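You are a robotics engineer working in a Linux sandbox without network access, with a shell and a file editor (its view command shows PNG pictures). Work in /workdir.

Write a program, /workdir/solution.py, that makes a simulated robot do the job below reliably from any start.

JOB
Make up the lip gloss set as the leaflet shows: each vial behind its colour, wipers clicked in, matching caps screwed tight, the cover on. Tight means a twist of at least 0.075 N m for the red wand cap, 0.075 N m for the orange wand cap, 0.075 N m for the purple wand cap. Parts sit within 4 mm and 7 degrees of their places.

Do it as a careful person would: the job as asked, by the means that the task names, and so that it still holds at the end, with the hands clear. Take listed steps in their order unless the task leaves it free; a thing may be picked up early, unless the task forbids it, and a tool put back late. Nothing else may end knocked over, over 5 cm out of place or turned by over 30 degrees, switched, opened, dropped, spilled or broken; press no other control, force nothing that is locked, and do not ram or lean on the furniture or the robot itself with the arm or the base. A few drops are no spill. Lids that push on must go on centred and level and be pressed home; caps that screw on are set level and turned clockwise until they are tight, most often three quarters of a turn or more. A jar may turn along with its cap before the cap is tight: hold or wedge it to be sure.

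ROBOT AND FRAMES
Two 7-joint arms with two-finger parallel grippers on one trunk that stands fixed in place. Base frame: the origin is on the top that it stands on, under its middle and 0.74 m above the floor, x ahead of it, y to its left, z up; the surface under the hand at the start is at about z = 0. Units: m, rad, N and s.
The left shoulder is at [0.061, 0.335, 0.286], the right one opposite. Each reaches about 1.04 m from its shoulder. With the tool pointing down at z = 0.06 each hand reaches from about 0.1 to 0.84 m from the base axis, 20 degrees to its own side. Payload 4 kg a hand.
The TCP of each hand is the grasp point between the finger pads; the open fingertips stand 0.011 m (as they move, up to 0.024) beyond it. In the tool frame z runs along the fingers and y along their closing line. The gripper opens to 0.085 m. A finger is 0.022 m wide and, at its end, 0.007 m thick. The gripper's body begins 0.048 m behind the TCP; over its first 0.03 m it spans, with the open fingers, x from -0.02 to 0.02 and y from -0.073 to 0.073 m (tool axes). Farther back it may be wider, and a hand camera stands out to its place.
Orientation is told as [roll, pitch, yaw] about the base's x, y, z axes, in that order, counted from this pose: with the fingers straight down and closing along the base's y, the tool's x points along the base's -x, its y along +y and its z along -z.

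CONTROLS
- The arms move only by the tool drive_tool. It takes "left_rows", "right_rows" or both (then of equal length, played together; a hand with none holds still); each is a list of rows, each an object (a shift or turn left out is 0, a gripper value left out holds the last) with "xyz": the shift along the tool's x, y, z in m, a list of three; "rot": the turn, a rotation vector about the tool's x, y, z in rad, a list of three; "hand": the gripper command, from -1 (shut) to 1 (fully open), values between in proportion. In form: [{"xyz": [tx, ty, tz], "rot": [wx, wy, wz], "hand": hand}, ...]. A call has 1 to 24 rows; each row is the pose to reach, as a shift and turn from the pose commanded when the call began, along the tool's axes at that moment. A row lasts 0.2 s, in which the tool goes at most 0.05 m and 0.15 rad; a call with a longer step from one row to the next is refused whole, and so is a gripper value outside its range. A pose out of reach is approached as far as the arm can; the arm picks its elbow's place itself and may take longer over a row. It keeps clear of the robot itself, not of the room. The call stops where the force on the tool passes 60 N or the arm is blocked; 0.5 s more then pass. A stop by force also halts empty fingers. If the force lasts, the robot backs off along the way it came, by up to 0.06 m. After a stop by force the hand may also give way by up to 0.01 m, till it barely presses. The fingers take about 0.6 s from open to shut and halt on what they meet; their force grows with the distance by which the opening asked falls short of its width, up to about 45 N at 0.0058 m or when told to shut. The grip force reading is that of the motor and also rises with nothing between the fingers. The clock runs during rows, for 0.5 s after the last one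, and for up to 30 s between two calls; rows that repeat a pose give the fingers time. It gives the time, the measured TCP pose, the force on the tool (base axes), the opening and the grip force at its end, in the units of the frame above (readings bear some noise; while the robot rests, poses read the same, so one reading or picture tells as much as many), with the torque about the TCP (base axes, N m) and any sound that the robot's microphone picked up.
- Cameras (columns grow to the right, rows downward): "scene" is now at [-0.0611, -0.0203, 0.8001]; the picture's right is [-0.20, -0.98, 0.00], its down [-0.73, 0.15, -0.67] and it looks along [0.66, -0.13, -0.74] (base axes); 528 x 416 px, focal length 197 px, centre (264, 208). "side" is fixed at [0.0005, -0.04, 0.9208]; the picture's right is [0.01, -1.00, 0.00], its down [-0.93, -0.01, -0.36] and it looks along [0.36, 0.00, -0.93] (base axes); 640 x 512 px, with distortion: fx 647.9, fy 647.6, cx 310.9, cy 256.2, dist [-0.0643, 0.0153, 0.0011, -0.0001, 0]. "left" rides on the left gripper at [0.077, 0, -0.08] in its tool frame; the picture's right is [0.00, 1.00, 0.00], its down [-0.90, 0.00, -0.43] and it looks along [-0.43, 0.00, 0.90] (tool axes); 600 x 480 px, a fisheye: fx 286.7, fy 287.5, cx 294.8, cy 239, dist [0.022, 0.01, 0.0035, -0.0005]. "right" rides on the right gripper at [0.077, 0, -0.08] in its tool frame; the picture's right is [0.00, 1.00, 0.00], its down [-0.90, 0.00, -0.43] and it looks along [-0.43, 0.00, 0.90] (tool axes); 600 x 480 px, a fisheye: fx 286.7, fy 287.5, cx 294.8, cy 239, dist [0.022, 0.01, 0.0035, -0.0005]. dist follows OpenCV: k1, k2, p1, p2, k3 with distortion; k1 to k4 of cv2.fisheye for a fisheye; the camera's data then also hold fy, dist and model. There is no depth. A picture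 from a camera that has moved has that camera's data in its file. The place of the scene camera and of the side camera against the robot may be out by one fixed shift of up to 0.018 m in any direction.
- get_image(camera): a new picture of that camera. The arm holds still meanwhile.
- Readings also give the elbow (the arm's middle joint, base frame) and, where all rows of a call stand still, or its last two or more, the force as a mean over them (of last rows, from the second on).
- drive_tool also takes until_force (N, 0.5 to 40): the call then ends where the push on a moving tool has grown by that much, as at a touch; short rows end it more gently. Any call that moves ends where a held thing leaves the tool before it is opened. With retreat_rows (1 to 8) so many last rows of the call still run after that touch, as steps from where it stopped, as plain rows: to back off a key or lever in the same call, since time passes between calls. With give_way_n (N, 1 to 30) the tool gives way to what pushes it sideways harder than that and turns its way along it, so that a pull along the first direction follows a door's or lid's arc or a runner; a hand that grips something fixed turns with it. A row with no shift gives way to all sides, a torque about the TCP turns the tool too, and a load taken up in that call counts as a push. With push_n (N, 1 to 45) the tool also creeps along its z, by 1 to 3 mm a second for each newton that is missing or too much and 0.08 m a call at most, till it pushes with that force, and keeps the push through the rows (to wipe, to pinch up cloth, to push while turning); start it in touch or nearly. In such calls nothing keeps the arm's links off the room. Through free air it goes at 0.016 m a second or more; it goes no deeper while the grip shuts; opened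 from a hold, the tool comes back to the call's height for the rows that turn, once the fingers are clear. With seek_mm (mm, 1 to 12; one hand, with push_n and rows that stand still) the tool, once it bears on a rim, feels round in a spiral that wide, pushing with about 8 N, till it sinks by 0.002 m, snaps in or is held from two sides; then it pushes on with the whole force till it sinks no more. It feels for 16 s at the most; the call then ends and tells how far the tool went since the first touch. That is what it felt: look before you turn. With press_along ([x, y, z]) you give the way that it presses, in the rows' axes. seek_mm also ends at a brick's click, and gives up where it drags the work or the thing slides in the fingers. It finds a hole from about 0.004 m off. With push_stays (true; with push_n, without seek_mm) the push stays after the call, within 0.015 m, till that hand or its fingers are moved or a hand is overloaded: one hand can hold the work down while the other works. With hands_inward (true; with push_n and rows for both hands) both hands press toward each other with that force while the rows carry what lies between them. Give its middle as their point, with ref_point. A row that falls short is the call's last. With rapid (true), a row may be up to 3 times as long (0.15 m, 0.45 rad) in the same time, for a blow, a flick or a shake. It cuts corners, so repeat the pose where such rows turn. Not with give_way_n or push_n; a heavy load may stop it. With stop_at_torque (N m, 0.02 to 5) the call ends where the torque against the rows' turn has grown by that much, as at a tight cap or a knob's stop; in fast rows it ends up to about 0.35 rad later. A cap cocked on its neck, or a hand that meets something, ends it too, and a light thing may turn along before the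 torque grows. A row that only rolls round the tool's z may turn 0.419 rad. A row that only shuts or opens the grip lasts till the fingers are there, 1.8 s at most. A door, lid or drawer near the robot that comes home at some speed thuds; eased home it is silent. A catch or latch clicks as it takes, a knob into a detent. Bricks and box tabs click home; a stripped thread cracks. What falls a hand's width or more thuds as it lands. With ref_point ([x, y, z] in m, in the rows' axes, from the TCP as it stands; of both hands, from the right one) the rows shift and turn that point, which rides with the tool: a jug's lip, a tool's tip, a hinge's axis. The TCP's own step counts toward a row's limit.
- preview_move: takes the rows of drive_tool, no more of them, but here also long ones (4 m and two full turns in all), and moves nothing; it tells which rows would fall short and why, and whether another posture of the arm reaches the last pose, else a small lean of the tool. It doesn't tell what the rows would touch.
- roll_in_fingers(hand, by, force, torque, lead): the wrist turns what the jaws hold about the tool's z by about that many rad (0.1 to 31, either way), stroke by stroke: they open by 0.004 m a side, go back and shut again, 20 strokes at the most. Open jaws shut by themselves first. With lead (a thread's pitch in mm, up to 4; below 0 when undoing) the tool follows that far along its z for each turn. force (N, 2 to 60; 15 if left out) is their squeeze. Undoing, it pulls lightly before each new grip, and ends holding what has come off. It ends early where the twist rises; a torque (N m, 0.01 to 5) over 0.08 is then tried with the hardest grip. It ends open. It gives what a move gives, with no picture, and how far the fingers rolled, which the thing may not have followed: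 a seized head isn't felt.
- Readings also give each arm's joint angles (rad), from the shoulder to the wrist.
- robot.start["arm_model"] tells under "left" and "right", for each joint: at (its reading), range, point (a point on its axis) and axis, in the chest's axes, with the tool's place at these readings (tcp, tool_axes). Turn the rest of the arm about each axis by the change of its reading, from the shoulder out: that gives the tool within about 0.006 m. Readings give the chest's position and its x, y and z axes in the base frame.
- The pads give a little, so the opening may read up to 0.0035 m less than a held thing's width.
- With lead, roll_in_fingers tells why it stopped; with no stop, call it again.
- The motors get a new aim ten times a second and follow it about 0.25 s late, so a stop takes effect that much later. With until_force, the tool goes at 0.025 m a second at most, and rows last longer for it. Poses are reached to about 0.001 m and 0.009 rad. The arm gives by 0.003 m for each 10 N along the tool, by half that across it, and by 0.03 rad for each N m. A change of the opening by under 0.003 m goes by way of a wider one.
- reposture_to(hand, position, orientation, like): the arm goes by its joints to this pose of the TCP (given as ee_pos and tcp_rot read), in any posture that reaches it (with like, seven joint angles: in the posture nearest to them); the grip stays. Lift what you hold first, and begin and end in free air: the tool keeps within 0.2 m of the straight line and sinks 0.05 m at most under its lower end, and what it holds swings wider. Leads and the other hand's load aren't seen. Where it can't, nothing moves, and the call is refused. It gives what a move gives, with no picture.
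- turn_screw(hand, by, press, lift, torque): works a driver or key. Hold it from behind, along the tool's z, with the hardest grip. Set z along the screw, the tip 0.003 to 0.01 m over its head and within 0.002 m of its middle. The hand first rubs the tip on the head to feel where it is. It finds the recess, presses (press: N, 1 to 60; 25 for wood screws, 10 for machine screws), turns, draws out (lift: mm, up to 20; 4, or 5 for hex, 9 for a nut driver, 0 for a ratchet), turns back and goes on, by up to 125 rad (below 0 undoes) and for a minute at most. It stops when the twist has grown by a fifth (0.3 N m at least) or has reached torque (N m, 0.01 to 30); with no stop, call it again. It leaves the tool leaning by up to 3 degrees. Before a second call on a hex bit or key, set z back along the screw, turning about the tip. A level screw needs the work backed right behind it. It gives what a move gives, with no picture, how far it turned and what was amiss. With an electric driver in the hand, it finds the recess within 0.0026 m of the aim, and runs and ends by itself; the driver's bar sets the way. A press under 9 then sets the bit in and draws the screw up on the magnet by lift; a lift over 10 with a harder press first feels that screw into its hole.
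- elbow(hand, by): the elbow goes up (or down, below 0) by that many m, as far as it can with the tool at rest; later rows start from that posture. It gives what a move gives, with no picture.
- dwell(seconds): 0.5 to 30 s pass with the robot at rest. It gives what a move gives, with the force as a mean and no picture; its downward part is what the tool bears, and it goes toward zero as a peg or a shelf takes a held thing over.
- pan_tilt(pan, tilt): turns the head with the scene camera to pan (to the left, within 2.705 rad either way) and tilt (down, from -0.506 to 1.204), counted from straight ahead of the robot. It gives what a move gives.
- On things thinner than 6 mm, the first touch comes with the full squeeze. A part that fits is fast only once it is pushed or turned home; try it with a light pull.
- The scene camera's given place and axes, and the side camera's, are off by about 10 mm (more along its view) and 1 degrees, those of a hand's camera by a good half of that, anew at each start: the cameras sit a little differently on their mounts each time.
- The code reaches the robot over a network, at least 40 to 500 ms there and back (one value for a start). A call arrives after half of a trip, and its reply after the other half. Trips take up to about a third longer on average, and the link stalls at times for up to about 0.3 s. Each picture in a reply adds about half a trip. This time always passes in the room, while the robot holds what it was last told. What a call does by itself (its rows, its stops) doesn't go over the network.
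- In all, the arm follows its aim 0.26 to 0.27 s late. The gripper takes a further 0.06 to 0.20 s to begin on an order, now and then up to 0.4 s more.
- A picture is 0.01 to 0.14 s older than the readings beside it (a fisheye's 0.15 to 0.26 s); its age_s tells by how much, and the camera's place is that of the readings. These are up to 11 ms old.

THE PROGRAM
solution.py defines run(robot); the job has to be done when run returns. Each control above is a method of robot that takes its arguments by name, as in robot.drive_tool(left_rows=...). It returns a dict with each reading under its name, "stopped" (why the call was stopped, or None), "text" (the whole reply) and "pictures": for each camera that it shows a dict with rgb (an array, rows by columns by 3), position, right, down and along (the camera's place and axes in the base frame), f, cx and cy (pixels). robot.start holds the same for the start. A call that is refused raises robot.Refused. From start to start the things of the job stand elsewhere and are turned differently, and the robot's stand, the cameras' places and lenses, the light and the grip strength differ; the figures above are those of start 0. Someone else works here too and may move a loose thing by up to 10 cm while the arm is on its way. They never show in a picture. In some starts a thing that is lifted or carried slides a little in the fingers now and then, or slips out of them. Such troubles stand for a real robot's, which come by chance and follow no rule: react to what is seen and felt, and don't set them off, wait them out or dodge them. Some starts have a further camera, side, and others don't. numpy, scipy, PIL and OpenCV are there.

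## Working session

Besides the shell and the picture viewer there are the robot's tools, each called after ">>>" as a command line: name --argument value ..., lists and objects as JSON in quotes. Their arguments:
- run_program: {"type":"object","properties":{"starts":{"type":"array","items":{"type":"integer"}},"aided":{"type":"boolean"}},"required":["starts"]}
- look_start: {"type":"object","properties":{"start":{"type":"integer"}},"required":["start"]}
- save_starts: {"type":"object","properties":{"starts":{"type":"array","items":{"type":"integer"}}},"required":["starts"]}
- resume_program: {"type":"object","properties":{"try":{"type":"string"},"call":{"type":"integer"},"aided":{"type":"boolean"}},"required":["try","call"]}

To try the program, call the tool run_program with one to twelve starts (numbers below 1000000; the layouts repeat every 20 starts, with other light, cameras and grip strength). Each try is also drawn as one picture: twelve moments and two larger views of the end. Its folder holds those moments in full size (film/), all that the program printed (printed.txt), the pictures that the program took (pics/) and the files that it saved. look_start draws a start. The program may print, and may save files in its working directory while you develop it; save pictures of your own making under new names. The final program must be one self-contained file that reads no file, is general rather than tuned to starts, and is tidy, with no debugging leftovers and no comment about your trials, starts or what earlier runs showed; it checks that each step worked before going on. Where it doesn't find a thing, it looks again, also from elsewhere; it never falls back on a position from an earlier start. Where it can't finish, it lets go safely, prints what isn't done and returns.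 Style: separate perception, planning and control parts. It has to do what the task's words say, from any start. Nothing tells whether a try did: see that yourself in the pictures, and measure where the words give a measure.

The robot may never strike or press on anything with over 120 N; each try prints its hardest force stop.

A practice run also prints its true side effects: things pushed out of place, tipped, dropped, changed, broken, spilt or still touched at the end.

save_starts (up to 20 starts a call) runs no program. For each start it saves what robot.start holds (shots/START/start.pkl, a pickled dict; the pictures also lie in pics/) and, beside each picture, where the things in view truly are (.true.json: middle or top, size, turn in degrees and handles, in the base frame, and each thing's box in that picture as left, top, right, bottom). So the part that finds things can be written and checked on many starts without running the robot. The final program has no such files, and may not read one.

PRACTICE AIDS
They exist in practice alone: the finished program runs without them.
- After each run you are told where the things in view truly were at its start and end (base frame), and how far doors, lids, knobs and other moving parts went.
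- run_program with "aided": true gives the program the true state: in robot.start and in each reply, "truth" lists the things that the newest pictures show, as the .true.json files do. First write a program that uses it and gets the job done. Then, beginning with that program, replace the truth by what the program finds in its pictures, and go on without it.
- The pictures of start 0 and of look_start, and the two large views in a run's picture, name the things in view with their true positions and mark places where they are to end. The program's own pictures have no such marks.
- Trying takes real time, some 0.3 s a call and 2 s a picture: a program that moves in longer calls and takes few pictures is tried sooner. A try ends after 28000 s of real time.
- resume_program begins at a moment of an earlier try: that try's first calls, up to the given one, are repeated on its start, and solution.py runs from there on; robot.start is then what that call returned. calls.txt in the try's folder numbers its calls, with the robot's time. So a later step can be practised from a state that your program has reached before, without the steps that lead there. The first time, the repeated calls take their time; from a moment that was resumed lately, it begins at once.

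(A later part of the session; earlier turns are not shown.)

```bash
cd /workdir/dev && cat p3_scene.py && cat p5_ctrl.py
```

```text
# ======================================================================================
# Perception: what is known of the scene
# ======================================================================================

NEAREST_LEAFLET = shift(0.33, -0.04)


@dataclass(eq=False)
class Thing:
    """A thing with its pose, which is None while it is lost or held, and the views that showed it."""
    name: str
    model: Model
    pose: np.ndarray = None
    views: tuple = ()
    last_place: tuple = (0.3, 0.0, 0.0)
    last_axis: tuple = (1.0, 0.0, 0.0)
    doubted_at: np.ndarray = None

    @property
    def middle(self):
        return apply(self.pose, self.model.standing.middle)

    @property
    def boxes(self):
        return [box.moved(self.pose) for box in self.model.boxes]

    @property
    def top(self):
        return max(box.corners()[:, 2].max() for box in self.boxes)

    @property
    def landmarks(self):
        """Its middle and its highest corners, which a good view of the thing shows."""
        corners = self.boxes[0].corners()
        return np.r_[corners[np.argsort(corners[:, 2])[4:]], [self.middle]]

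    def turn_round(self):
        """Swap the front and the back, which its outline does not tell apart."""
        self.pose = self.pose @ turn(z=np.pi)
        self.last_axis = self.pose[:3, 0]


def room_boxes(leaflet):
    """The robot's fixed parts, the shelf over the leaflet, the walls behind it and to its left,
    and a safety margin round all of it but its foot."""
    x, y = leaflet[:2, 3]
    shoulders = [block(0.055, 0.055, 0, 0.34).moved(shift(0.061, side * 0.335)) for side in (1, -1)]
    corners = [((-0.2, -0.045, 0), (0.05, 0.045, 0.9)), ((x - 0.02, -1, 0.64), (1, 1, 1)),
               ((x + 0.22, -1, 0), (1, 1, 1)), ((-1, y + 0.60, 0), (1, 1, 1))]
    margin = block(0, LEAFLET_HALF, 0.07, LEAFLET_HEIGHT).grown(0.013).moved(leaflet @ turn(y=LEAFLET_LEAN))
    return [*shoulders, *(Box(np.eye(4), low, high) for low, high in corners), margin]


class Scene:
    """The things of the job, kept up to date from views."""

    def __init__(self):
        pegs = [block(PEG_RADIUS, PEG_RADIUS, 0, PEG_TOP).moved(shift(*peg)) for peg in PEGS]
        self.leaflet = Thing("leaflet", leaflet_model(), NEAREST_LEAFLET)
        self.stand = Thing("stand", stand_model())
        self.vials = {colour: Thing(f"{colour} vial", vial_model(colour)) for colour in COLOURS}
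        self.wipers = {colour: Thing("wiper", wiper_model()) for colour in COLOURS}
        self.caps = {colour: Thing(f"{colour} cap", cap_model(colour)) for colour in COLOURS}
        self.cover = Thing("cover", cover_model())
        self.vial_board = Thing("vial board", board_model(VIAL_FELT_HALF, *pegs))
        self.wand_board = Thing("wand board", board_model(WAND_FELT_HALF, Box(np.eye(4), *RACK_CORNERS)))
        self.parts = [*self.vials.values(), *self.caps.values(), *self.wipers.values(), self.cover]
        self.seated = {}

    def known(self):
        things = (self.leaflet, self.stand, *self.parts, self.vial_board, self.wand_board)
        return [thing for thing in things if (self.stand if thing in self.seated else thing).pose is not None]

    def screens(self, thing):
        """Boxes that may hide a thing; they are wide enough to blot out its twins and the leaflet's pictures."""
        margins = {thing.name: 0.005, self.leaflet.name: 0.012}
        exempt = [thing, self.cover, *(self.seated if thing is self.stand else ())]
        return [box.grown(margins.get(other.name, 0.0005)) for other in self.known() if other not in exempt
                for box in other.boxes if box.high[2] > BOARD_TOP]

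    def put(self, thing, pose, views=()):
        """Note a thing's pose; what is seated in the stand moves with it."""
        if thing.model.symmetry == 2 and thing.last_axis @ pose[:3, 0] < 0:
            pose = pose @ turn(z=np.pi)
        thing.pose = on_table(pose) if thing is self.stand else thing.model.settled(pose)
        thing.views, thing.last_place, thing.last_axis = tuple(views), thing.middle, pose[:3, 0]
        if thing is self.stand:
            for part, seat in self.seated.items():
                part.pose = thing.pose @ seat

    def seat(self, thing, seated=True):
        """Note whether a part rides with the stand."""
        self.seated.pop(thing, None)
        if seated:
            self.seated[thing] = inverse(self.stand.pose) @ thing.pose
        self.stand.model.standing.riders = [box.grown(0.0005).moved(seat) for part, seat in self.seated.items()
                                            if part is not self.cover for box in part.model.boxes]

    def lose(self, thing):
        self.seat(thing, False)
        thing.pose = None

    def barred(self, thing):
        """Boxes in which a thing's middle can't be: the leaflet's footprint, the rack, the stand and its parts."""
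        boxes = [Box(self.leaflet.pose, (0.012, -LEAFLET_HALF, -1), (LEAFLET_DEPTH, LEAFLET_HALF, 1))]
        for board in (self.vial_board, self.wand_board):
            if board is not thing and board.pose is not None:
                boxes += [box.grown(0.022 if thing is self.stand else -0.005) for box in board.boxes]
        if thing in self.parts and self.stand.pose is not None:
            boxes += [self.stand.boxes[0].grown(0.005), *(part.boxes[0].grown(-0.002) for part in self.seated)]
        return boxes

    def locate(self, thing, views, near=None, sure=False, decoys=()):
        """Find a thing in views, outside the decoy boxes, and note its pose.  Returns whether it was found."""
        screens, barred = [*self.screens(thing), *decoys], [*self.barred(thing), *decoys]
        fit = search(thing.model, views, screens, barred, thing.pose, near)
        if fit is None or (sure and fit.support < thing.model.sure_support):
            return False
        self.put(thing, fit.pose, [edges.view for edges in fit.edges])
        return True

    def touch_up(self, thing, views):
        self.put(thing, refine(thing.model, thing.pose, views, self.screens(thing), 5).pose, views)

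    def locate_all(self, views):
        self.put(self.leaflet, sight_leaflet(self.leaflet.model, views))
        for part in self.parts:
            self.locate(part, views)
        for board, parts in ((self.vial_board, self.vials), (self.wand_board, self.caps)):
            near = np.median([part.last_place for part in parts.values()], 0)
            if self.locate(board, views, near) and apply(inverse(board.pose), near)[1] > 0:
                board.turn_round()

    def missing(self, thing, views):
        """Whether views that show a thing's place fail to show the thing there."""
        shape, screens = thing.model.shape(thing.pose), self.screens(thing)
        fit = fit_shape(shape, thing.pose, views, freedom(0.0003, 0.0003, spin=0.003), screens, 2)
        return len(np.concatenate(fit.hits)) >= 16 and fit.support < 0.7 * thing.model.least_support

    def track(self, thing, views):
        """Find a thing again in close views, and follow the things around it that have been moved.
        Returns whether it was found."""
        for other in self.known():
            distance = length((other.middle - thing.middle)[:2])
            if other is not thing and other not in self.seated and distance < 0.17:
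                beneath = other is self.stand and distance < 0.06
                if self.missing(other, views):
                    self.locate(other, views, other.middle, sure=not beneath)
                elif beneath:
                    self.touch_up(other, views)
        self.seat(thing, False)
        return self.locate(thing, views)

    def confirm(self, thing, view):
        """Whether a new view still shows a thing in its place; if so it joins the fit of its pose.
        A doubt is not raised twice in a row where a closer look has found the thing unmoved."""
        cleared = thing.doubted_at is not None and length(thing.middle - thing.doubted_at) < 0.003
        thing.doubted_at = None
        if not self.missing(thing, [view]):
            self.touch_up(thing, [*thing.views[-4:], view])
        elif not cleared:
            thing.doubted_at = thing.middle
        return thing.doubted_at is None


# ======================================================================================
# Control
# ======================================================================================

ARM_GIVE = np.array([0.00015, 0.00015, 0.00035])
TIGHT_TWIST = 0.11
TIGHTENING_GRIP = 21


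class Setback(Exception):
    """A step did not go as planned; the job looks again and tries once more."""


class Link:
    """Calls the robot, keeps its newest readings and counts the snaps that it has heard."""

    def __init__(self, robot):
        self.robot = robot
        self.readings = dict(robot.start)
        self.snaps = 0

    def call(self, control, **arguments):
        try:
            reply = getattr(self.robot, control)(**arguments)
        except self.robot.Refused as refusal:
            raise Setback(f"{control} was refused: {refusal}") from refusal
        if "clock" in reply:
            self.readings = {**self.readings, **reply}
        self.snaps += "snap" in reply["text"]
        return reply


def paced(start, goal, step):
    """One pose for each row on the straight way to a goal, easing in and out."""
    way, turned = goal[:3, 3] - start[:3, 3], rotation_vector(inverse(start) @ goal)
    steps = max(length(way) / step, length(turned) / 0.1, 0.1)
    count = int(np.ceil(steps + min(2.0, steps)))
    speeds = np.minimum(np.minimum(np.arange(1, count + 1), np.arange(count, 0, -1)), 3)
    return [shift(*share * way) @ start @ turn(*share * turned) for share in np.cumsum(speeds) / speeds.sum()]


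@dataclass
class Load:
    """A held thing, its pose in the tool frame, and the pose that it was taken from.
    A slack load has left the pads, but may still hang between the fingers."""
    thing: Thing
    pose: np.ndarray
    grip: Grip
    origin: np.ndarray
    slack: bool = False

    @property
    def overlap(self):
        """How far the thing can slide down before it leaves the fingers."""
        return self.thing.model.boxes[0].high[2] - self.grip.height


class Arm:
    """One arm with its gripper and its camera."""

    def __init__(self, link, side):
        start = link.robot.start
        self.link, self.side = link, side
        self.reach = Reach(start["arm_model"][side], start["chest position"])
        self.camera = HandCamera(start["pictures"][side])
        self.aim = self.pose
        self.load = None
        self.grip_stiffness = 4500.0

    def reading(self, name):
        return self.link.readings[f"{self.side}_{name}"]

    @property
    def pose(self):
        return tool_pose(self.reading("ee_pos"), *self.reading("tcp_rot")[::-1])

    @property
    def unloaded_pose(self):
        """Where the tool would be if the arm did not give way to the force on it."""
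        push = self.reading("force") @ self.pose[:3, :3]
        return self.pose @ shift(*(-ARM_GIVE * push * (abs(push) > 2)))

    @property
    def joints(self):
        return np.array(self.reading("joint angles"))

    @property
    def opening(self):
        return self.reading("gripper_width")

    @property
    def load_boxes(self):
        return [box.moved(self.load.pose) for box in self.load.thing.model.boxes] if self.load else []

    def is_at(self, pose):
        offset = inverse(self.pose) @ pose
        return length(offset[:3, 3]) < 0.004 and length(rotation_vector(offset)) < 0.05

    def look(self):
        picture = self.link.call("get_image", camera=self.side)["pictures"][self.side]
        return View(self.camera, picture["rgb"], self.pose, self.opening, self.load_boxes)

    def grips(self, width):
        """Whether the fingers have halted on something of this width."""
        return self.reading("gripper_force") > 2 and -0.003 < self.opening - width < 0.004

    def check_load(self, since):
        """Raise a setback if the load has slipped out since the tool was at an earlier pose."""
        load = self.load
        if load and not load.slack and not self.grips(load.grip.width):
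            may_hang = load.thing.model.kind == "wiper"
            self.load = replace(load, pose=shift(z=0.03) @ load.pose, slack=True) if may_hang else None
            load.thing.last_place = (since[:3, 3] + self.pose[:3, 3]) / 2
            raise Setback(f"the {load.thing.name} slipped out of the fingers")

    def reposture(self, joints, tool=None):
        """Go by a straight line in the joints to a posture, or to a pose in the posture nearest to it."""
        since, tool = self.pose, self.reach.chain(joints)[0] if tool is None else tool
        stopped = self.link.call("reposture_to", hand=self.side, position=tool[:3, 3].tolist(),
                                 orientation=tool_angles(tool)[::-1].tolist(), like=joints.tolist())["stopped"]
        self.aim = self.pose
        self.check_load(since)
        if stopped:
            raise Setback(f"the {self.side} arm was stopped: {stopped}")

    def drive(self, poses, opening=None, **options):
        """Play one row for each pose.  Returns why the rows were stopped, or None."""
        hand = {} if opening is None else {"hand": float(2 * opening / FULL_OPENING - 1)}
        for first in range(0, len(poses), 24):
            since, part = self.pose, poses[first:first + 24]
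            steps = [inverse(self.aim) @ pose for pose in part]
            rows = [{"xyz": step[:3, 3].tolist(), "rot": rotation_vector(step).tolist(), **hand} for step in steps]
            reply = self.link.call("drive_tool", **{f"{self.side}_rows": rows}, **options)
            stopped = reply["stopped"] or ("out of reach" if "out of reach" in reply["text"] else None)
            self.aim = self.unloaded_pose if stopped or "push_n" in options else part[-1]
            self.check_load(since)
            if stopped:
                return stopped
        return None

    def set_opening(self, opening):
        self.drive([self.aim], opening)

    def glide(self, goal, step=0.02, **options):
        """Go straight to a pose through free air."""
        stopped = self.drive(paced(self.aim, goal, step) + [goal], **options)
        if stopped:
            raise Setback(f"the {self.side} arm was stopped: {stopped}")

    def descend(self, goal):
        """Go straight to a pose among the parts, ready to stop at a touch."""
        self.glide(goal, 0.005, until_force=4)

    def feel(self, goal, force=4, step=0.0015):
        """Creep toward a pose until the tool is pushed back.  Returns whether it was."""
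        return self.drive(paced(self.aim, goal, step), until_force=force) is not None

    def settle(self, goal, point=(0, 0, 0), tolerance=0.0004):
        """Correct in free air until a point that rides with the tool is where the goal puts it."""
        for _ in range(4):
            miss = apply(goal, point) - apply(self.pose, point)
            turned = length(rotation_vector(inverse(self.pose) @ goal))
            if length(miss[:2]) < tolerance and abs(miss[2]) < 0.001 and turned < 0.01:
                break
            self.aim = shift(*-miss) @ goal if turned < 0.01 else self.pose
            self.drive([goal] * 2)

    def grope(self):
        """With the load on a rim, feel round in a spiral until it sinks."""
        self.drive([self.aim] * 2, push_n=6, seek_mm=5, press_along=(-UP @ self.aim[:3, :3]).tolist())

    def squeeze(self, width, force):
        """Shut the fingers on a thing with about the given force, learning how hard this gripper grips.
        Returns whether they hold it."""
        for _ in range(2):
            asked = max(0.0, width - force / self.grip_stiffness)
            self.set_opening(asked)
            if not self.grips(width):
                return False
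            felt = self.reading("gripper_force")
            self.grip_stiffness = np.clip(felt / max(self.opening - asked, 0.001), 1500, 9000)
            if abs(felt - force) < 0.2 * force:
                break
        return True

    def grasp(self, thing, grip):
        if not self.squeeze(grip.width, grip.force):
            self.set_opening(grip.opening)
            raise Setback(f"the fingers missed the {thing.name}")
        held = inverse(self.pose) @ thing.pose
        self.load = Load(thing, held if grip.twist or grip.offset else between_pads(held), grip, thing.pose)

    def release(self):
        opening, self.load = self.load.grip.opening, None
        self.set_opening(opening - 0.004)

    def twist(self, count):
        """The mean of so many readings of the torque against a clockwise turn."""
        return np.mean([self.link.call("dwell", seconds=0.5)[f"{self.side}_ft_torque"][2] for _ in range(count)])

    def spin(self, angle):
        """Spin a cap along its thread until it binds or comes off.  Returns by how much it was turned."""
        reply = self.link.call("roll_in_fingers", hand=self.side, by=float(angle), force=15.0, torque=0.1,
                               lead=float(np.copysign(2.0, angle)))
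        self.aim = self.pose
        return reply["fingers rolled"]

    def tighten(self, width):
        """Turn a cap on in small steps, bearing down so that the stand stays put.  The grip slips
        before the thread is harmed.  Returns whether the cap is tight."""
        if self.squeeze(width, TIGHTENING_GRIP):
            for _ in range(16):
                self.drive([self.aim @ turn(z=0.022)] * 2, push_n=8)
                if self.reading("ft_torque")[2] > 0.8 * TIGHT_TWIST and self.twist(6) > TIGHT_TWIST:
                    return True
        return False
```

```bash
cd /workdir/dev && cat p6_job.py
```

```text
# ======================================================================================
# The job
# ======================================================================================

ATTEMPTS = 8
SWEEP = ((0.33, 0.36, 3.1), (0.30, 0.20, 2.9), (0.27, 0.04, 2.6), (0.25, 0.04, 1.6), (0.31, 0.20, 1.6))
SEARCH_SPOTS = lattice(np.arange(0.10, 0.63, 0.13), np.arange(-0.52, 0.66, 0.13), [0.02])
HOVER = 0.014
LIFT = 0.02
PRESS_OPENING = 0.004
SCREW_OPENING = 0.032


class Worker:
    """Moves the arms about, looks at things, takes them up and sets them down."""

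    def __init__(self, robot):
        self.link = Link(robot)
        self.arms = [Arm(self.link, side) for side in SIDES]
        self.scene = Scene()
        self.planner = Planner(self.scene, self.arms)
        self.active = self.arms[0]

    def unfold(self):
        """Draw the hands back and down, out from under the shelf, and park them."""
        for arm in self.arms:
            x, y = arm.pose[:2, 3]
            arm.reposture(arm.joints, frame((min(x, 0.30), y, 0.18), arm.pose[:3, :3]))
            arm.reposture(arm.reach.posture(arm.reach.park))

    def move(self, arm, goal):
        """Rise above the parts and cross over to above a pose."""
        space = self.planner.space(arm)
        if not arm.is_at(space.aloft(arm.pose)):
            arm.glide(space.aloft(arm.aim))
        if not arm.is_at(space.aloft(goal)):
            route = space.route(arm.joints, space.aloft(goal))
            if route is None:
                raise Setback(f"the {arm.side} arm has no clear way")
            for joints in route:
                arm.reposture(joints)

    def travel(self, arm, goal):
        if arm is not self.active:
            self.move(self.active, self.active.reach.park)
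            self.active = arm
        with self.planner.trying(goal):
            self.move(arm, goal)

    def free_arms(self):
        """The arms that may be sent to look, the active one first."""
        return [self.active] + [arm for arm in self.arms if arm is not self.active and not self.active.load]

    def look_at(self, points, screens, views, arms):
        arm, tool = self.planner.close_view(arms, points, screens, views)
        if tool is None:
            return []
        self.travel(arm, tool)
        return [arm.look()]

    def sweep(self, arm):
        """Pictures of an arm's half of the table."""
        views, side = [], np.sign(arm.reach.shoulder[1])
        for tool in [arm.reach.park] + [tool_pose((x, side * y, 0.18), side * yaw) for x, y, yaw in SWEEP]:
            self.travel(arm, tool)
            views.append(arm.look())
        return views

    def calibrate(self, arm):
        """Learn a hand camera's mount, and the stand's pose, from pictures of the stand."""
        stand, fits = self.scene.stand, []
        for tool in self.planner.calibration_views(arm):
            self.travel(arm, tool)
            fits.append(sight_stand(stand.model, arm.look(), stand.middle))
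        sound = [fit for fit in fits if fit.support > stand.model.least_support]
        pose = calibrate_mount(arm.camera, stand.model.standing, sound) if len(sound) >= 4 else None
        if pose is None:
            if sound:
                self.scene.put(stand, on_table(sound[-1].pose))
            raise Setback(f"the {arm.side} camera's pictures of the stand disagree")
        self.scene.put(stand, pose, [fit.edges[0].view for fit in sound])
        return list(stand.views)

    def sightings(self, thing):
        """Search the table for a lost thing, outward from where it was last known to be.
        Pauses at each sighting; if the search is taken up again, that one was false."""
        views, decoys, spots, centre = [], [], list(SEARCH_SPOTS), thing.last_place
        while spots:
            here = self.active.pose[:3, 3]
            spot = spots.pop(np.argmin([length(s - centre) + 0.4 * length(s - here) for s in spots]))
            near = [view for view in views if length(view.eye - spot) < 0.27 and view.shows([spot])[0]]
            if len(near) < 3:
                views = nearest_views(views, spot, count=12) + self.look_at([spot], (), near, self.free_arms())
                if len(views) > 1 and self.scene.locate(thing, nearest_views(views, spot, count=5), decoys=decoys):
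                    decoys += [box.grown(0.005) for box in thing.boxes]
                    yield
        raise Setback(f"the {thing.name} is nowhere to be seen")

    def inspect(self, thing):
        """Measure a thing's pose from close by, and catch up with changes around it."""
        sightings = self.sightings(thing)
        for _ in range(6):
            if thing.pose is None:
                next(sightings)
            expected, views = thing.middle, []
            for k in range(2 if tilt(thing.pose) < 0.1 else 3):
                views += self.look_at(thing.landmarks, self.scene.screens(thing), views, self.free_arms()[:1 if k else 2])
            if not self.scene.track(thing, views):
                self.scene.lose(thing)
            elif length(thing.middle - expected) < 0.03:
                return
        raise Setback(f"the {thing.name} could not be measured")

    def take(self, thing, pick):
        arm, planned = pick.arm, thing.pose
        back = shift(z=-0.04 if pick.grip.offset else 0)
        self.travel(arm, pick.tool @ back)
        with self.planner.trying(pick.tool):
            arm.set_opening(pick.grip.opening)
            depth = thing.top - Solid(finger_boxes(arm.opening)).lowest(pick.tool @ back)
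            arm.descend(raised(pick.tool @ back, depth + HOVER))
        if not self.scene.confirm(thing, arm.look()):
            raise Setback(f"the {thing.name} is no longer where it was")
        if thing.model.symmetry == 2:
            tool = thing.pose @ inverse(planned) @ pick.tool
        else:
            tool = shift(*thing.middle - apply(planned, thing.model.standing.middle)) @ pick.tool
        with self.planner.trying(pick.tool):
            for pose in (tool @ back, tool) if pick.grip.offset else (tool,):
                arm.descend(pose)
                arm.settle(pose, tolerance=0.0007)
            arm.grasp(thing, pick.grip)
        self.scene.lose(thing)
        arm.glide(raised(arm.aim, LIFT), 0.006)

    def placing(self, arm, goals):
        """The tool pose that brings the load to the first of some goals that it can be brought to."""
        load = arm.load
        for goal in goals:
            cost, tool = self.planner.placing(arm, load.thing, load.pose, load.grip.opening, goal)
            if cost < np.inf:
                return tool
        raise Setback(f"the {arm.side} hand can't bring the {load.thing.name} to its place")

    def measure_load(self, arm, view):
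        load = arm.load
        fit = refine_held(load.thing.model, view.tool @ load.pose, view.unloaded(), self.scene.screens(load.thing),
                          load.overlap)
        if fit.support > 0.4:
            load.pose = inverse(view.tool) @ fit.pose

    def lower(self, arm, goal, seat):
        """Lower the load to a pose, lining it up anew just before it enters and before the close fit begins.
        Where it lands on a rim, feel for the way in.  Returns whether it has come to rest at the pose."""
        tool, foot = goal @ inverse(arm.load.pose), arm.load.pose[:3, 3]
        stages = sorted({seat.entry, seat.catch}, reverse=True)
        for height in stages:
            if arm.feel(raised(tool, height + 0.004), step=0.004):
                break
            arm.settle(raised(tool, height + 0.004), foot)
        else:
            if not arm.feel(raised(tool, -0.011), seat.force):
                return False
        for _ in stages:
            if arm.pose[2, 3] > tool[2, 3] + seat.rest:
                arm.grope()
        return arm.pose[2, 3] < tool[2, 3] + seat.rest

    def let_go(self, arm, pose):
        arm.load.thing.last_axis = pose[:3, 0]
        self.scene.put(arm.load.thing, pose)
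        arm.release()

    def set_down(self, arm, goals):
        """Carry the load to one of some poses away from the stand, low if the way is clear, and leave it there."""
        tool = self.placing(arm, goals)
        above = raised(tool, LIFT)
        if above[:3, 0] @ arm.aim[:3, 0] > 0.4 and self.planner.space(arm).admits(paced(arm.aim, above, 0.01), 0.005):
            with self.planner.trying(tool):
                arm.glide(above, 0.01)
        else:
            self.travel(arm, tool)
        self.lower(arm, tool @ arm.load.pose, OPEN_SEAT)
        self.let_go(arm, tool @ arm.load.pose)

    def hover(self, arm, seat):
        """Hold the load just over a seat, having seen that the stand is still there.
        Returns the load's pose in the seat, turned as it is held."""
        stand = self.scene.stand
        for _ in range(3):
            tool = self.placing(arm, [raised(stand.pose @ seat.pose, seat.rest)])
            self.travel(arm, tool)
            if not arm.feel(raised(tool, seat.entry + arm.load.overlap + 0.006 - seat.rest), step=0.005):
                view = arm.look()
                self.measure_load(arm, view)
                if self.scene.confirm(stand, view.unloaded() if arm.load.thing is self.scene.cover else view):
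                    held = arm.pose @ arm.load.pose
                    return max(equivalents(arm.load.thing.model, stand.pose @ seat.pose),
                               key=lambda pose: pose[:3, 0] @ held[:3, 0])
            self.inspect(stand)
        raise Setback("the stand is not where it was")

    def insert(self, arm, seat):
        for _ in range(2):
            goal = self.hover(arm, seat)
            if self.lower(arm, goal, seat):
                self.let_go(arm, raised(goal, (arm.pose @ arm.load.pose)[2, 3] - goal[2, 3]))
                return
        raise Setback(f"the {arm.load.thing.name} does not go in")

    def put_back(self):
        if self.active.load:
            self.set_down(self.active, self.planner.resting_places(self.active.load))

    def relocate(self, thing, places):
        """Move a thing to the first of some places that a hand can bring it to.  Returns whether there was one."""
        plan = self.planner.staging(thing, places, self.active)
        if plan:
            pick, place = plan
            self.take(thing, pick)
            self.set_down(pick.arm, [place])
        return plan is not None

    def shove(self, thing):
        """Push a fallen part into the open.  Returns whether there was a way to do so."""
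        plan = self.planner.shove(thing) if tilt(thing.pose) > 0.3 else None
        if plan:
            arm, start, end = plan
            self.travel(arm, start)
            with self.planner.trying(start):
                arm.set_opening(0.0)
                arm.descend(start)
                arm.descend(end)
            self.scene.put(thing, shift(*end[:3, 3] - start[:3, 3]) @ thing.pose)
        return plan is not None

    def rearrange(self, thing):
        """Move the stand or the cover to the nearest free place that suits it.  Returns whether there was one."""
        self.inspect(thing)
        places = self.planner.free_places(thing, turn(z=heading(thing.pose)))
        moved = self.relocate(thing, filter(self.planner.workable, places) if thing is self.scene.stand else places)
        if moved:
            self.inspect(thing)
        return moved

    def make_room(self, part):
        """Move the cover or the stand away from a part that it crowds.  Returns whether one was moved."""
        crowding = [thing for thing in (self.scene.cover, self.scene.stand)
                    if thing is not part and thing.pose is not None
                    and Solid(thing.model.boxes).gap(thing.pose, Solid(part.boxes)) < 0.02]
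        return any(map(self.rearrange, crowding))

    def find_stand(self):
        if self.scene.stand.pose is None:
            self.inspect(self.scene.stand)
        return self.scene.stand

    def make_stand_workable(self):
        """Move the stand if the hands can't work on it.  Returns whether it was moved."""
        stand = self.find_stand()
        return not self.planner.workable(stand.pose, most_cost=3.0) and self.rearrange(stand)

    def fetch(self, part, seat):
        """Take up a part so that it can be brought to a seat, if need be after turning it over or freeing it.
        Returns the arm that holds it."""
        for _ in range(6):
            goal = raised(self.scene.stand.pose @ seat.pose, seat.rest)
            pick = self.planner.pick(part, goal, self.active)
            if pick:
                self.take(part, pick)
                return pick.arm
            stopovers = (self.relocate(part, places) for places in self.planner.stopovers(part, goal))
            if not (self.make_stand_workable() or any(stopovers) or self.shove(part) or self.make_room(part)):
                break
            self.inspect(part)
        raise Setback(f"no hand can take hold of the {part.name}")

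    def reach_onto(self, thing, height, opening, arms, twist=0.0):
        """Bring an empty hand straight over a seated thing.  Returns the arm and the tool pose at
        which the fingertips are at the given height."""
        choice = self.planner.overhead(thing, height, opening, arms, twist)
        if choice is None:
            self.make_stand_workable()
            raise Setback(f"no hand can come down on the {thing.name}")
        arm, tool = choice
        self.travel(arm, tool)
        arm.set_opening(opening)
        arm.descend(raised(tool, 0.025))
        if not self.scene.confirm(self.scene.stand, arm.look()):
            raise Setback("the stand is no longer where it was")
        return arm, tool


class Job(Worker):
    """The steps of the job.  Each looks first, does what is still to do, and checks the result."""

    def __init__(self, robot):
        super().__init__(robot)
        self.views = []
        self.sockets = {}

    def steps(self):
        yield "unfold the arms", self.unfold
        yield "survey the table", self.survey
        for arm in self.arms[::-1]:
            yield f"calibrate the {arm.side} camera", lambda arm=arm: self.views.extend(self.calibrate(arm))
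        yield "find the parts", lambda: self.scene.locate_all(self.views)
        yield "bring the stand within reach", self.prepare_stand
        yield "read the stand's labels", self.read_stand
        for step, words in ((self.fit_vial, "stand the {} vial behind its colour"),
                            (self.fit_wiper, "click a wiper into the {} vial"), (self.fit_cap, "screw the {} cap tight")):
            for colour in COLOURS:
                yield words.format(colour), partial(step, colour)
        yield "put the cover on", self.fit_cover

    def attempt(self, step):
        for remaining in reversed(range(ATTEMPTS)):
            try:
                self.put_back()
                return step()
            except Setback as setback:
                if not remaining:
                    raise
                print(f"Trying again: {setback}")

    def survey(self):
        """Get a first idea of where the leaflet and the stand are."""
        scene = self.scene
        self.views = [view for arm in self.arms for view in self.sweep(arm)]
        scene.leaflet.pose = sight_leaflet(scene.leaflet.model, self.views)
        fit = max((sight_stand(scene.stand.model, view) for view in self.views), key=lambda fit: fit.support)
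        if fit.support < scene.stand.model.least_support:
            raise Setback("the stand is nowhere to be seen")
        scene.put(scene.stand, on_table(fit.pose))

    def prepare_stand(self):
        """Bring the stand within reach.  If it has moved, calibrate anew where the cameras see it better."""
        self.make_stand_workable()
        if not any(view in self.views for view in self.scene.stand.views):
            for arm in self.arms[::-1]:
                self.calibrate(arm)
        self.views.clear()

    def read_stand(self):
        """Tell the stand's front from its back, and note which socket lies behind which colour."""
        stand = self.find_stand()
        views, screens = list(stand.views), self.scene.screens(stand)
        for spin in 2 * spins(2):
            for _ in range(2):
                clarity, colours = read_labels(stand.pose, views, screens)
                if clarity > 0.12:
                    self.sockets = dict(zip(colours, SOCKETS))
                    return
                stand.turn_round()
            labels = apply(stand.pose @ spin, lattice(SOCKETS, [-STAND_HALF[1] - 0.001], [LABEL_LEVEL]))
            eaves = block(*np.add(STAND_HALF, 0.005), STAND_TOP, STAND_TOP + 0.001).moved(stand.pose)
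            views += self.look_at(labels, [eaves, *screens], views[-1:], self.free_arms())
        self.inspect(stand)
        raise Setback("the stand's labels can't be read")

    def install(self, part, seat):
        """Bring a part to its seat, unless it is seen there already."""
        stand = self.find_stand()
        self.inspect(part)
        if not seat.holds(stand.pose, part.pose):
            self.insert(self.fetch(part, seat), seat)
            self.inspect(part)
        if not seat.holds(stand.pose, part.pose):
            raise Setback(f"the {part.name} is not in its place")
        self.scene.seat(part)

    def fit_vial(self, colour):
        self.install(self.scene.vials[colour], vial_seat(self.sockets[colour]))

    def fit_wiper(self, colour):
        wiper, seat, snaps = self.scene.wipers[colour], wiper_seat(self.sockets[colour]), self.link.snaps
        self.install(wiper, seat)
        arm, tool = self.reach_onto(wiper, seat.pose[2, 3] + WIPER_HEIGHT, PRESS_OPENING, self.free_arms())
        for force in (8, 16, 24):
            arm.feel(raised(tool, -0.012), force)
            home = abs(arm.pose[2, 3] - tool[2, 3]) < 0.0013
            if home and self.link.snaps > snaps:
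                break
        arm.set_opening(SCREW_OPENING)
        if not home:
            raise Setback(f"the {colour} vial's wiper has not clicked in")
        wiper.pose = shift(*wiper.pose[:2, 3], seat.pose[2, 3])
        self.scene.seat(wiper)

    def fit_cap(self, colour):
        cap, seat = self.scene.caps[colour], cap_seat(self.sockets[colour])
        self.install(cap, seat)
        arm, tool = self.reach_onto(cap, seat.pose[2, 3] + 0.019, SCREW_OPENING, self.arms[::-1], twist=1.0)
        arm.descend(tool)
        arm.settle(tool, tolerance=0.0007)
        turned = arm.spin(16.0)
        askew = cap.pose[2, 3] - turned / (2 * np.pi) * THREAD_PITCH > seat.pose[2, 3] + 0.002
        if askew:
            arm.spin(-turned - 2.0)
        tight = not askew and arm.tighten(2 * CAP_RADIUS)
        arm.set_opening(SCREW_OPENING)
        self.inspect(cap)
        if not tight or cap.pose[2, 3] > seat.pose[2, 3] + 0.0022:
            raise Setback(f"the {colour} cap is not screwed down tight")
        self.scene.seat(cap)

    def fit_cover(self):
        self.install(self.scene.cover, cover_seat())

    def withdraw(self):
        """Put back what is held and park the hand; failing that, set it down on the spot and rise."""
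        try:
            self.attempt(lambda: self.move(self.active, self.active.reach.park))
        except Setback:
            with suppress(Setback):
                if self.active.load:
                    self.active.feel(raised(self.active.aim, -self.active.aim[2, 3]), step=0.004)
                    self.active.release()
                self.active.glide(self.planner.space(self.active).aloft(self.active.aim))


def run(robot):
    job = Job(robot)
    steps = list(job.steps())
    try:
        while steps:
            job.attempt(steps[0][1])
            steps.pop(0)
        print("The set is made up.")
    except Setback as setback:
        print(f"Stopped, as {setback}.  Still to do: {'; '.join(words for words, _ in steps)}.")
    finally:
        job.withdraw()
```

```bash
cd /workdir/dev && sed -n 1,330p p4_plan.py
```

```text
# ======================================================================================
# Planning: reach and clearance
# ======================================================================================

UPPER_ARM, FOREARM, HAND_LENGTH = 0.421, 0.3143, 0.3095
WRIST_SPAN = (0.262, 0.715)
JOINT_LIMITS = np.array([2.9, 2.1, 2.9, 2.5, 2.9, 1.95, 2.9])
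SWIVELS = (0.0, 0.35, -0.35, 0.7, -0.7)
DETOUR_SPREADS = (1.0, 0.6, 1.0, 0.6, 0.3, 0.6, 2.0)
LINK_RADII = np.array([0.055, 0.055, 0.075, 0.06, 0.055, 0.055, 0.055, 0.055])
TALLEST_PART = 0.115
HEADROOM = 0.012
SLIDE_ROOM = 0.01
TABLE = Box(np.eye(4), (-1, -1, -1), (1, 1, 0))


def hand_boxes(opening):
    """The whole hand with its wrist and its camera, in the tool frame."""
    camera = Box(np.eye(4), (0.04, -0.025, -0.13), (0.11, 0.025, -0.062))
    return [*finger_boxes(opening), block(0.045, 0.045, -0.36, -0.078), camera]


def with_slide_room(boxes):
    return [Box(box.pose, box.low - SLIDE_ROOM * UP, box.high) for box in boxes]


class Solid:
    """Boxes stacked into arrays, for quick tests of distance."""

    def __init__(self, boxes):
        self.axes = np.array([box.pose[:3, :3].T for box in boxes])
        self.middles = np.array([apply(box.pose, np.add(box.low, box.high) / 2) for box in boxes])
        self.halves = np.array([np.subtract(box.high, box.low) / 2 for box in boxes])

    def distance(self, points):
        beyond = abs(np.einsum("bij,pbj->pbi", self.axes, points[:, None] - self.middles)) - self.halves
        return length(np.maximum(beyond, 0)).min(1)

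    def lowest(self, pose):
        return (apply(pose, self.middles)[:, 2] - (abs(self.axes @ pose[2, :3]) * self.halves).sum(1)).min()

    def gap(self, pose, other):
        """The gap, by separating axes, between this solid at a pose and another; below zero if they overlap."""
        mine, theirs = np.broadcast_arrays((self.axes @ pose[:3, :3].T)[:, None], other.axes)
        crossed = np.cross(mine[:, :, :, None], theirs[:, :, None]).reshape(*mine.shape[:2], 9, 3)
        axes = np.concatenate([mine, theirs, unit(crossed + 1e-6 * mine[:, :, :1])], 2)
        apart = abs(axes @ (other.middles - apply(pose, self.middles)[:, None])[..., None])
        apart -= abs(axes @ mine.swapaxes(2, 3)) @ self.halves[:, None, :, None]
        apart -= abs(axes @ theirs.swapaxes(2, 3)) @ other.halves[..., None]
        return apart.max((2, 3)).min()

    def stands_free(self, pose, other, margin):
        """Whether this solid, resting at a pose, has so much room on all sides."""
        return all(self.gap(shift(*offset) @ pose, other) > 0 for offset in circle(margin, 0.005, 6))


def roll_bend_roll(pose, sense):
    """A turn as three angles about z, y and z, with the middle one of the given sign."""
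    return (np.arctan2(sense * pose[1, 2], sense * pose[0, 2]), sense * tilt(pose),
            np.arctan2(sense * pose[2, 1], -sense * pose[2, 0]))


class Reach:
    """An arm's kinematics."""

    def __init__(self, model, chest):
        self.shoulder = np.add(chest, [*model["point"][0][:2], model["point"][1][2]])
        sign = -np.sign(model["axis"][0][2])
        self.signs = np.array([-sign, 1, sign, 1, sign, 1, sign])
        self.park = tool_pose((0.31, 0.42 * sign, 0.17), -2.0 * sign)

    def bearing(self, point):
        return np.arctan2(point[1] - self.shoulder[1], point[0] - self.shoulder[0])

    def wrist(self, tool):
        return tool[:3, 3] - HAND_LENGTH * tool[:3, 2] - self.shoulder

    def posture(self, tool, swivel=0.0):
        """The joint angles for a tool pose, with the elbow swivelled from its highest place."""
        wrist = self.wrist(tool)
        bend = np.clip((wrist @ wrist - UPPER_ARM ** 2 - FOREARM ** 2) / (2 * UPPER_ARM * FOREARM), -1, 1)
        elbow = np.arccos(bend)
        lift = np.arctan2(length(wrist[:2]), wrist[2]) - np.arctan2(FOREARM * np.sin(elbow), UPPER_ARM + FOREARM * bend)
        upper = turn(*swivel * unit(wrist)) @ turn(z=np.arctan2(wrist[1], wrist[0])) @ turn(y=lift)
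        hand = inverse(upper @ turn(y=elbow)) @ tool @ turn(z=np.pi)
        return self.signs * (*roll_bend_roll(upper, np.copysign(1, -upper[2, 0])), elbow,
                             *roll_bend_roll(hand, np.copysign(1, hand[0, 2])))

    def chain(self, joints):
        """The tool pose, and points along the links that go with LINK_RADII."""
        q = self.signs * joints
        elbow = shift(*self.shoulder) @ turn(z=q[0]) @ turn(y=q[1]) @ shift(z=UPPER_ARM)
        wrist = elbow @ turn(z=q[2]) @ turn(y=q[3]) @ shift(z=FOREARM)
        tool = wrist @ turn(z=q[4]) @ turn(y=q[5]) @ turn(z=q[6] + np.pi) @ shift(z=HAND_LENGTH)
        return tool, np.r_[np.linspace(self.shoulder, elbow[:3, 3], 6)[3:5], np.linspace(elbow[:3, 3], wrist[:3, 3], 6)]

    def strain(self, tool, joints):
        """How awkward a posture is; infinite where it is out of reach."""
        span, twist = length(self.wrist(tool)), abs(joints[6])
        if not WRIST_SPAN[0] < span < WRIST_SPAN[1] or (abs(joints) > JOINT_LIMITS).any():
            return np.inf
        return 0.1 * twist + ramp(twist, 2.1, 2.9) + ramp(span, 0.278, WRIST_SPAN[0]) + ramp(span, 0.55, 0.72)


class Space:
    """The free room around one arm with a given hand and load.  It travels above the skyline of the parts."""

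    def __init__(self, reach, body, obstacles, skyline):
        self.reach, self.body, self.obstacles, self.skyline = reach, Solid(body), Solid(obstacles), skyline

    def aloft(self, tool):
        """The pose, raised as far as needed to pass over all the parts."""
        return raised(tool, max(0.0, self.skyline + HEADROOM - self.body.lowest(tool)))

    def link_gap(self, points):
        return (self.obstacles.distance(points) - LINK_RADII).min()

    def posture(self, tool):
        """Joint angles for a pose that keep the links clear, with their strain; or None and infinity."""
        for swivel in SWIVELS:
            joints = self.reach.posture(tool, swivel)
            strain = self.reach.strain(tool, joints)
            if strain == np.inf:
                break
            if self.link_gap(self.reach.chain(joints)[1]) > 0:
                return joints, strain + abs(swivel)
        return None, np.inf

    def cost(self, tool):
        """How hard it is to bring the tool straight down to a pose; infinite where it can't be done."""
        strain = max(self.posture(tool)[1], self.posture(self.aloft(tool))[1])
        gap = self.body.gap(tool, self.obstacles) if strain < np.inf else 0.0
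        return strain + 2 * ramp(gap, 0.005, 0) + 0.5 * ramp(gap, 0.015, 0) if gap > 0.0005 else np.inf

    def admits(self, tools, margin):
        """Whether the tool may pass through all of these poses."""
        return all(self.body.gap(tool, self.obstacles) > margin and self.posture(tool)[1] < np.inf for tool in tools)

    def gap(self, joints):
        tool, points = self.reach.chain(joints)
        return min(self.link_gap(points), self.body.gap(tool, self.obstacles), self.body.lowest(tool) - self.skyline)

    def detours(self, start, end):
        """Lists of postures by way of which a move may succeed, the plainest first."""
        yield []
        halfway = self.aloft(self.reach.chain((start + end) / 2)[0])
        for tool in (*(shift(x, 0, 0.01) @ halfway for x in (0, -0.06, 0.06, -0.12, 0.12)),
                     self.aloft(self.reach.park)):
            joints = self.posture(tool)[0]
            if joints is not None:
                yield from ([np.r_[joints[:6], other[6]]] for other in (joints, start, end))
        chance = np.random.default_rng(0)
        for spread, count in itertools.product(np.linspace(0.03, 0.5, 300), (1, 2)):
            stops = np.linspace(start, end, count + 2)[1:-1] + spread * chance.normal(0, DETOUR_SPREADS, (count, 7))
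            if (abs(stops) < JOINT_LIMITS).all():
                yield list(stops)

    def route(self, start, goal, tries=None):
        """Postures that lead by straight lines in the joints to a pose, or None if so many tries find none."""
        end = self.posture(goal)[0]
        if end is None:
            return None
        least_gap = min(0, self.gap(start), self.gap(end)) - 0.004
        for stops in itertools.islice(self.detours(start, end), tries):
            way = np.concatenate([np.linspace(*leg, 14) for leg in zip([start, *stops], [*stops, end])])
            if all(self.gap(joints) > least_gap for joints in (*stops, *way)):
                return [*stops, end]
        return None


# ======================================================================================
# Planning: grips, seats and viewpoints
# ======================================================================================

@dataclass
class Grip:
    """A way to hold a thing, with so much force.  The middle of the fingertips lies at a height on the
    thing's axis, or shy of it.  The hand leans from that axis, is turned about it (yaw) and is twisted
    about its own axis by so many degrees; it may also be set aside, across the width of its fingers.
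    A wall is held off the axis by an offset, and the fingers have to be slid over it."""
    width: float
    force: float
    height: float
    lean: float = 0.0
    shy: float = 0.0
    yaw: float = 0.0
    twist: float = 0.0
    aside: float = 0.0
    play: float = 0.015
    offset: float = 0.0

    @property
    def opening(self):
        return self.width + self.play

    def tools(self):
        """The tool's poses in the thing's frame, with the camera on either side."""
        lean, yaw, twist = np.radians((self.lean, self.yaw, self.twist))
        tips = turn(z=yaw) @ tool_pose((self.shy, self.offset, self.height), 0, lean) @ turn(z=twist)
        return [tips @ shift(self.aside, 0, -fingertip_reach(self.width)) @ spin for spin in spins(2 if lean else 1)]


GRIPS = {
    "vial": [Grip(0.022, 22, *hold) for hold in ((0.032,), (0.034, 20, -0.003), (0.037, 35, -0.004), (0.046, 45),
                                                 (0.046, 56, -0.002))],
    "wiper": [Grip(0.014, 12, *hold) for hold in ((0.007,), (0.007, 20), (0.0075, 35, 0.0015), (0.009, 35, 0.0015),
                                                  (0.0075, 35, 0.0036), (0.008, 45, 0.0024), (0.009, 56, 0.0005))],
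    "cap": [Grip(0.022, 20, *hold) for hold in ((0.008,), (0.009, 20, -0.003), (0.011, 35, -0.003), (0.014, 45),
                                                (0.016, 56, -0.002))],
    "cover": [Grip(0.042, 25, *hold, play=0.018) for hold in ((0.068,), (0.079, 20), (0.086, 35))],
    "stand": [Grip(0.036, 38, height, lean, shy)
              for height, lean in ((0.015, 0), (0.019, 25), (0.022, 45)) for shy in (0, 0.03)]
    + [Grip(0.061, 38, *hold, yaw=90, play=0.011) for hold in ((0.028, 35, -0.006), (0.0288, 45, -0.0078))],
}

# Grips that serve only to lift a fallen part out of a tight place.
PINCHES = {
    "vial": [Grip(0.022, 22, *hold, play=0.01) for hold in lattice((0.012, 0.03, 0.05), (65, 90, 115), (-0.004, 0.001))]
    + [Grip(VIAL_HEIGHT, 22, VIAL_HEIGHT / 2, 90, -0.004, twist=90, aside=aside, play=0.013)
       for aside in (-0.005, 0, 0.005)],
    "cap": [Grip(0.022, 20, *hold, play=0.01) for hold in lattice((0.006, 0.022), (60, 85, 110), (-0.005, -0.001))],
    "wiper": [Grip(0.0155, 12, 0.009, lean, shy, twist=twist, aside=aside, play=0.01)
              for lean, shy in ((54, 0), (79, -0.002), (104, 0))
              for twist, aside in lattice((0, 45, 90, 135), (-0.006, 0, 0.006))],
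    "cover": [Grip(0.042, 25, *hold, play=0.018)
              for hold in ((0.073, 45, 0.04), (0.049, 90, 0.035), (0.025, 135, 0.04), (0.03, 180, 0))]
    + [Grip(COVER_WALL, 40, *hold, yaw=90, offset=end * (COVER_HALF[0] - COVER_WALL / 2)) for end in (1, -1)
       for hold in ((-0.0014, 110, -0.0122), (0.0034, 122, -0.0102), (0.0087, 135, -0.0082), (0.0155, 148, -0.0067))],
}


@dataclass
class Seat:
    """Where a part ends, in the stand's frame, and three heights above that place: the one where it
    enters, the one where the close fit begins, and the highest at which it may be let go.
    It is set down with the given force."""
    pose: np.ndarray
    entry: float
    catch: float
    rest: float
    force: float = 4.0

    def holds(self, stand, pose):
        offset = inverse(stand @ self.pose) @ pose
        return length(offset[:2, 3]) < 0.003 and -0.003 < offset[2, 3] < self.rest and tilt(offset) < 0.25


OPEN_SEAT = Seat(np.eye(4), 0.004, 0.004, 0.03)


def vial_seat(socket):
    depth = STAND_TOP - SOCKET_FLOOR
    return Seat(shift(socket, 0, SOCKET_FLOOR), depth, depth, 0.004)


def wiper_seat(socket):
    depth = VIAL_HEIGHT - WIPER_SEAT
    return Seat(shift(socket, 0, SOCKET_FLOOR + WIPER_SEAT), depth, depth, 0.009)


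def cap_seat(socket):
    depth = WIPER_SEAT + WIPER_HEIGHT - CAP_SEAT
    return Seat(shift(socket, 0, SOCKET_FLOOR + CAP_SEAT), depth + WAND_LENGTH, depth, CAP_RESTING - CAP_SEAT + 0.0025)


def cover_seat():
    caps_top = SOCKET_FLOOR + CAP_SEAT + CAP_HEIGHT
    return Seat(shift(z=PLINTH_TOP), caps_top - PLINTH_TOP, STAND_TOP - PLINTH_TOP, 0.004, force=10)


def equivalents(model, pose):
    """The poses in which a thing is the same as in this one; for a round thing, two have y level."""
    if model.symmetry > 4:
        pose = shift(*pose[:3, 3]) @ turn(z=fall_line(pose)) @ turn(y=tilt(pose))
    return [pose @ spin for spin in spins(model.symmetry)]


def between_pads(held):
    """A thing's pose in the tool frame once the pads have centred it and squared it to themselves."""
    squared = shift(held[0, 3], 0, held[2, 3]) @ turn(y=np.arctan2(held[0, 2], held[2, 2]))
    return max((squared @ spin for spin in spins(4)), key=lambda pose: pose[:3, 0] @ held[:3, 0])


def all_grips(model):
    return GRIPS[model.kind] + PINCHES.get(model.kind, [])


def points_down(tool):
    return tool[2, 2] < -0.5 and abs(tool[2, 1]) < 0.6


def turning(model, picks, attitude):
    """Those picks with which the hand still points down once the thing is turned to an attitude."""
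    poses = equivalents(model, attitude)
    return [pick for pick in picks if any(points_down(pose @ inverse(pick.held)) for pose in poses)]


@dataclass
class Pick:
    """A way to take up a thing: the tool's pose, and the thing's pose in the tool frame."""
    cost: float
    arm: "Arm"
    grip: Grip
    tool: np.ndarray
    held: np.ndarray


class Planner:
    """Chooses hands, grips and viewpoints.  While one arm works, the other is parked."""

    def __init__(self, scene, arms):
        self.scene, self.arms = scene, arms
        self.spurned = []

    def space(self, arm, opening=None, load=None, ignored=()):
        obstacles = [box for thing in self.scene.known() if thing not in ignored for box in thing.boxes]
        obstacles += [TABLE, *room_boxes(self.scene.leaflet.pose)]
        for other in self.arms:
            if other is not arm:
                points = other.reach.chain(other.reach.posture(other.reach.park))[1]
                obstacles += [block(0.06, 0.06, -0.06, 0.06).moved(shift(*point)) for point in points]
                obstacles += [box.grown(0.015).moved(other.reach.park) for box in hand_boxes(other.opening)]
        if load is None:
            load = with_slide_room(arm.load_boxes)
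        skyline = max([TALLEST_PART] + [part.top for part in self.scene.parts if part.pose is not None])
        return Space(arm.reach, hand_boxes(arm.opening if opening is None else opening) + load, obstacles, skyline)

    @contextmanager
    def trying(self, tool):
        """Remember a tool pose as one to avoid, unless the enclosed moves succeed."""
```

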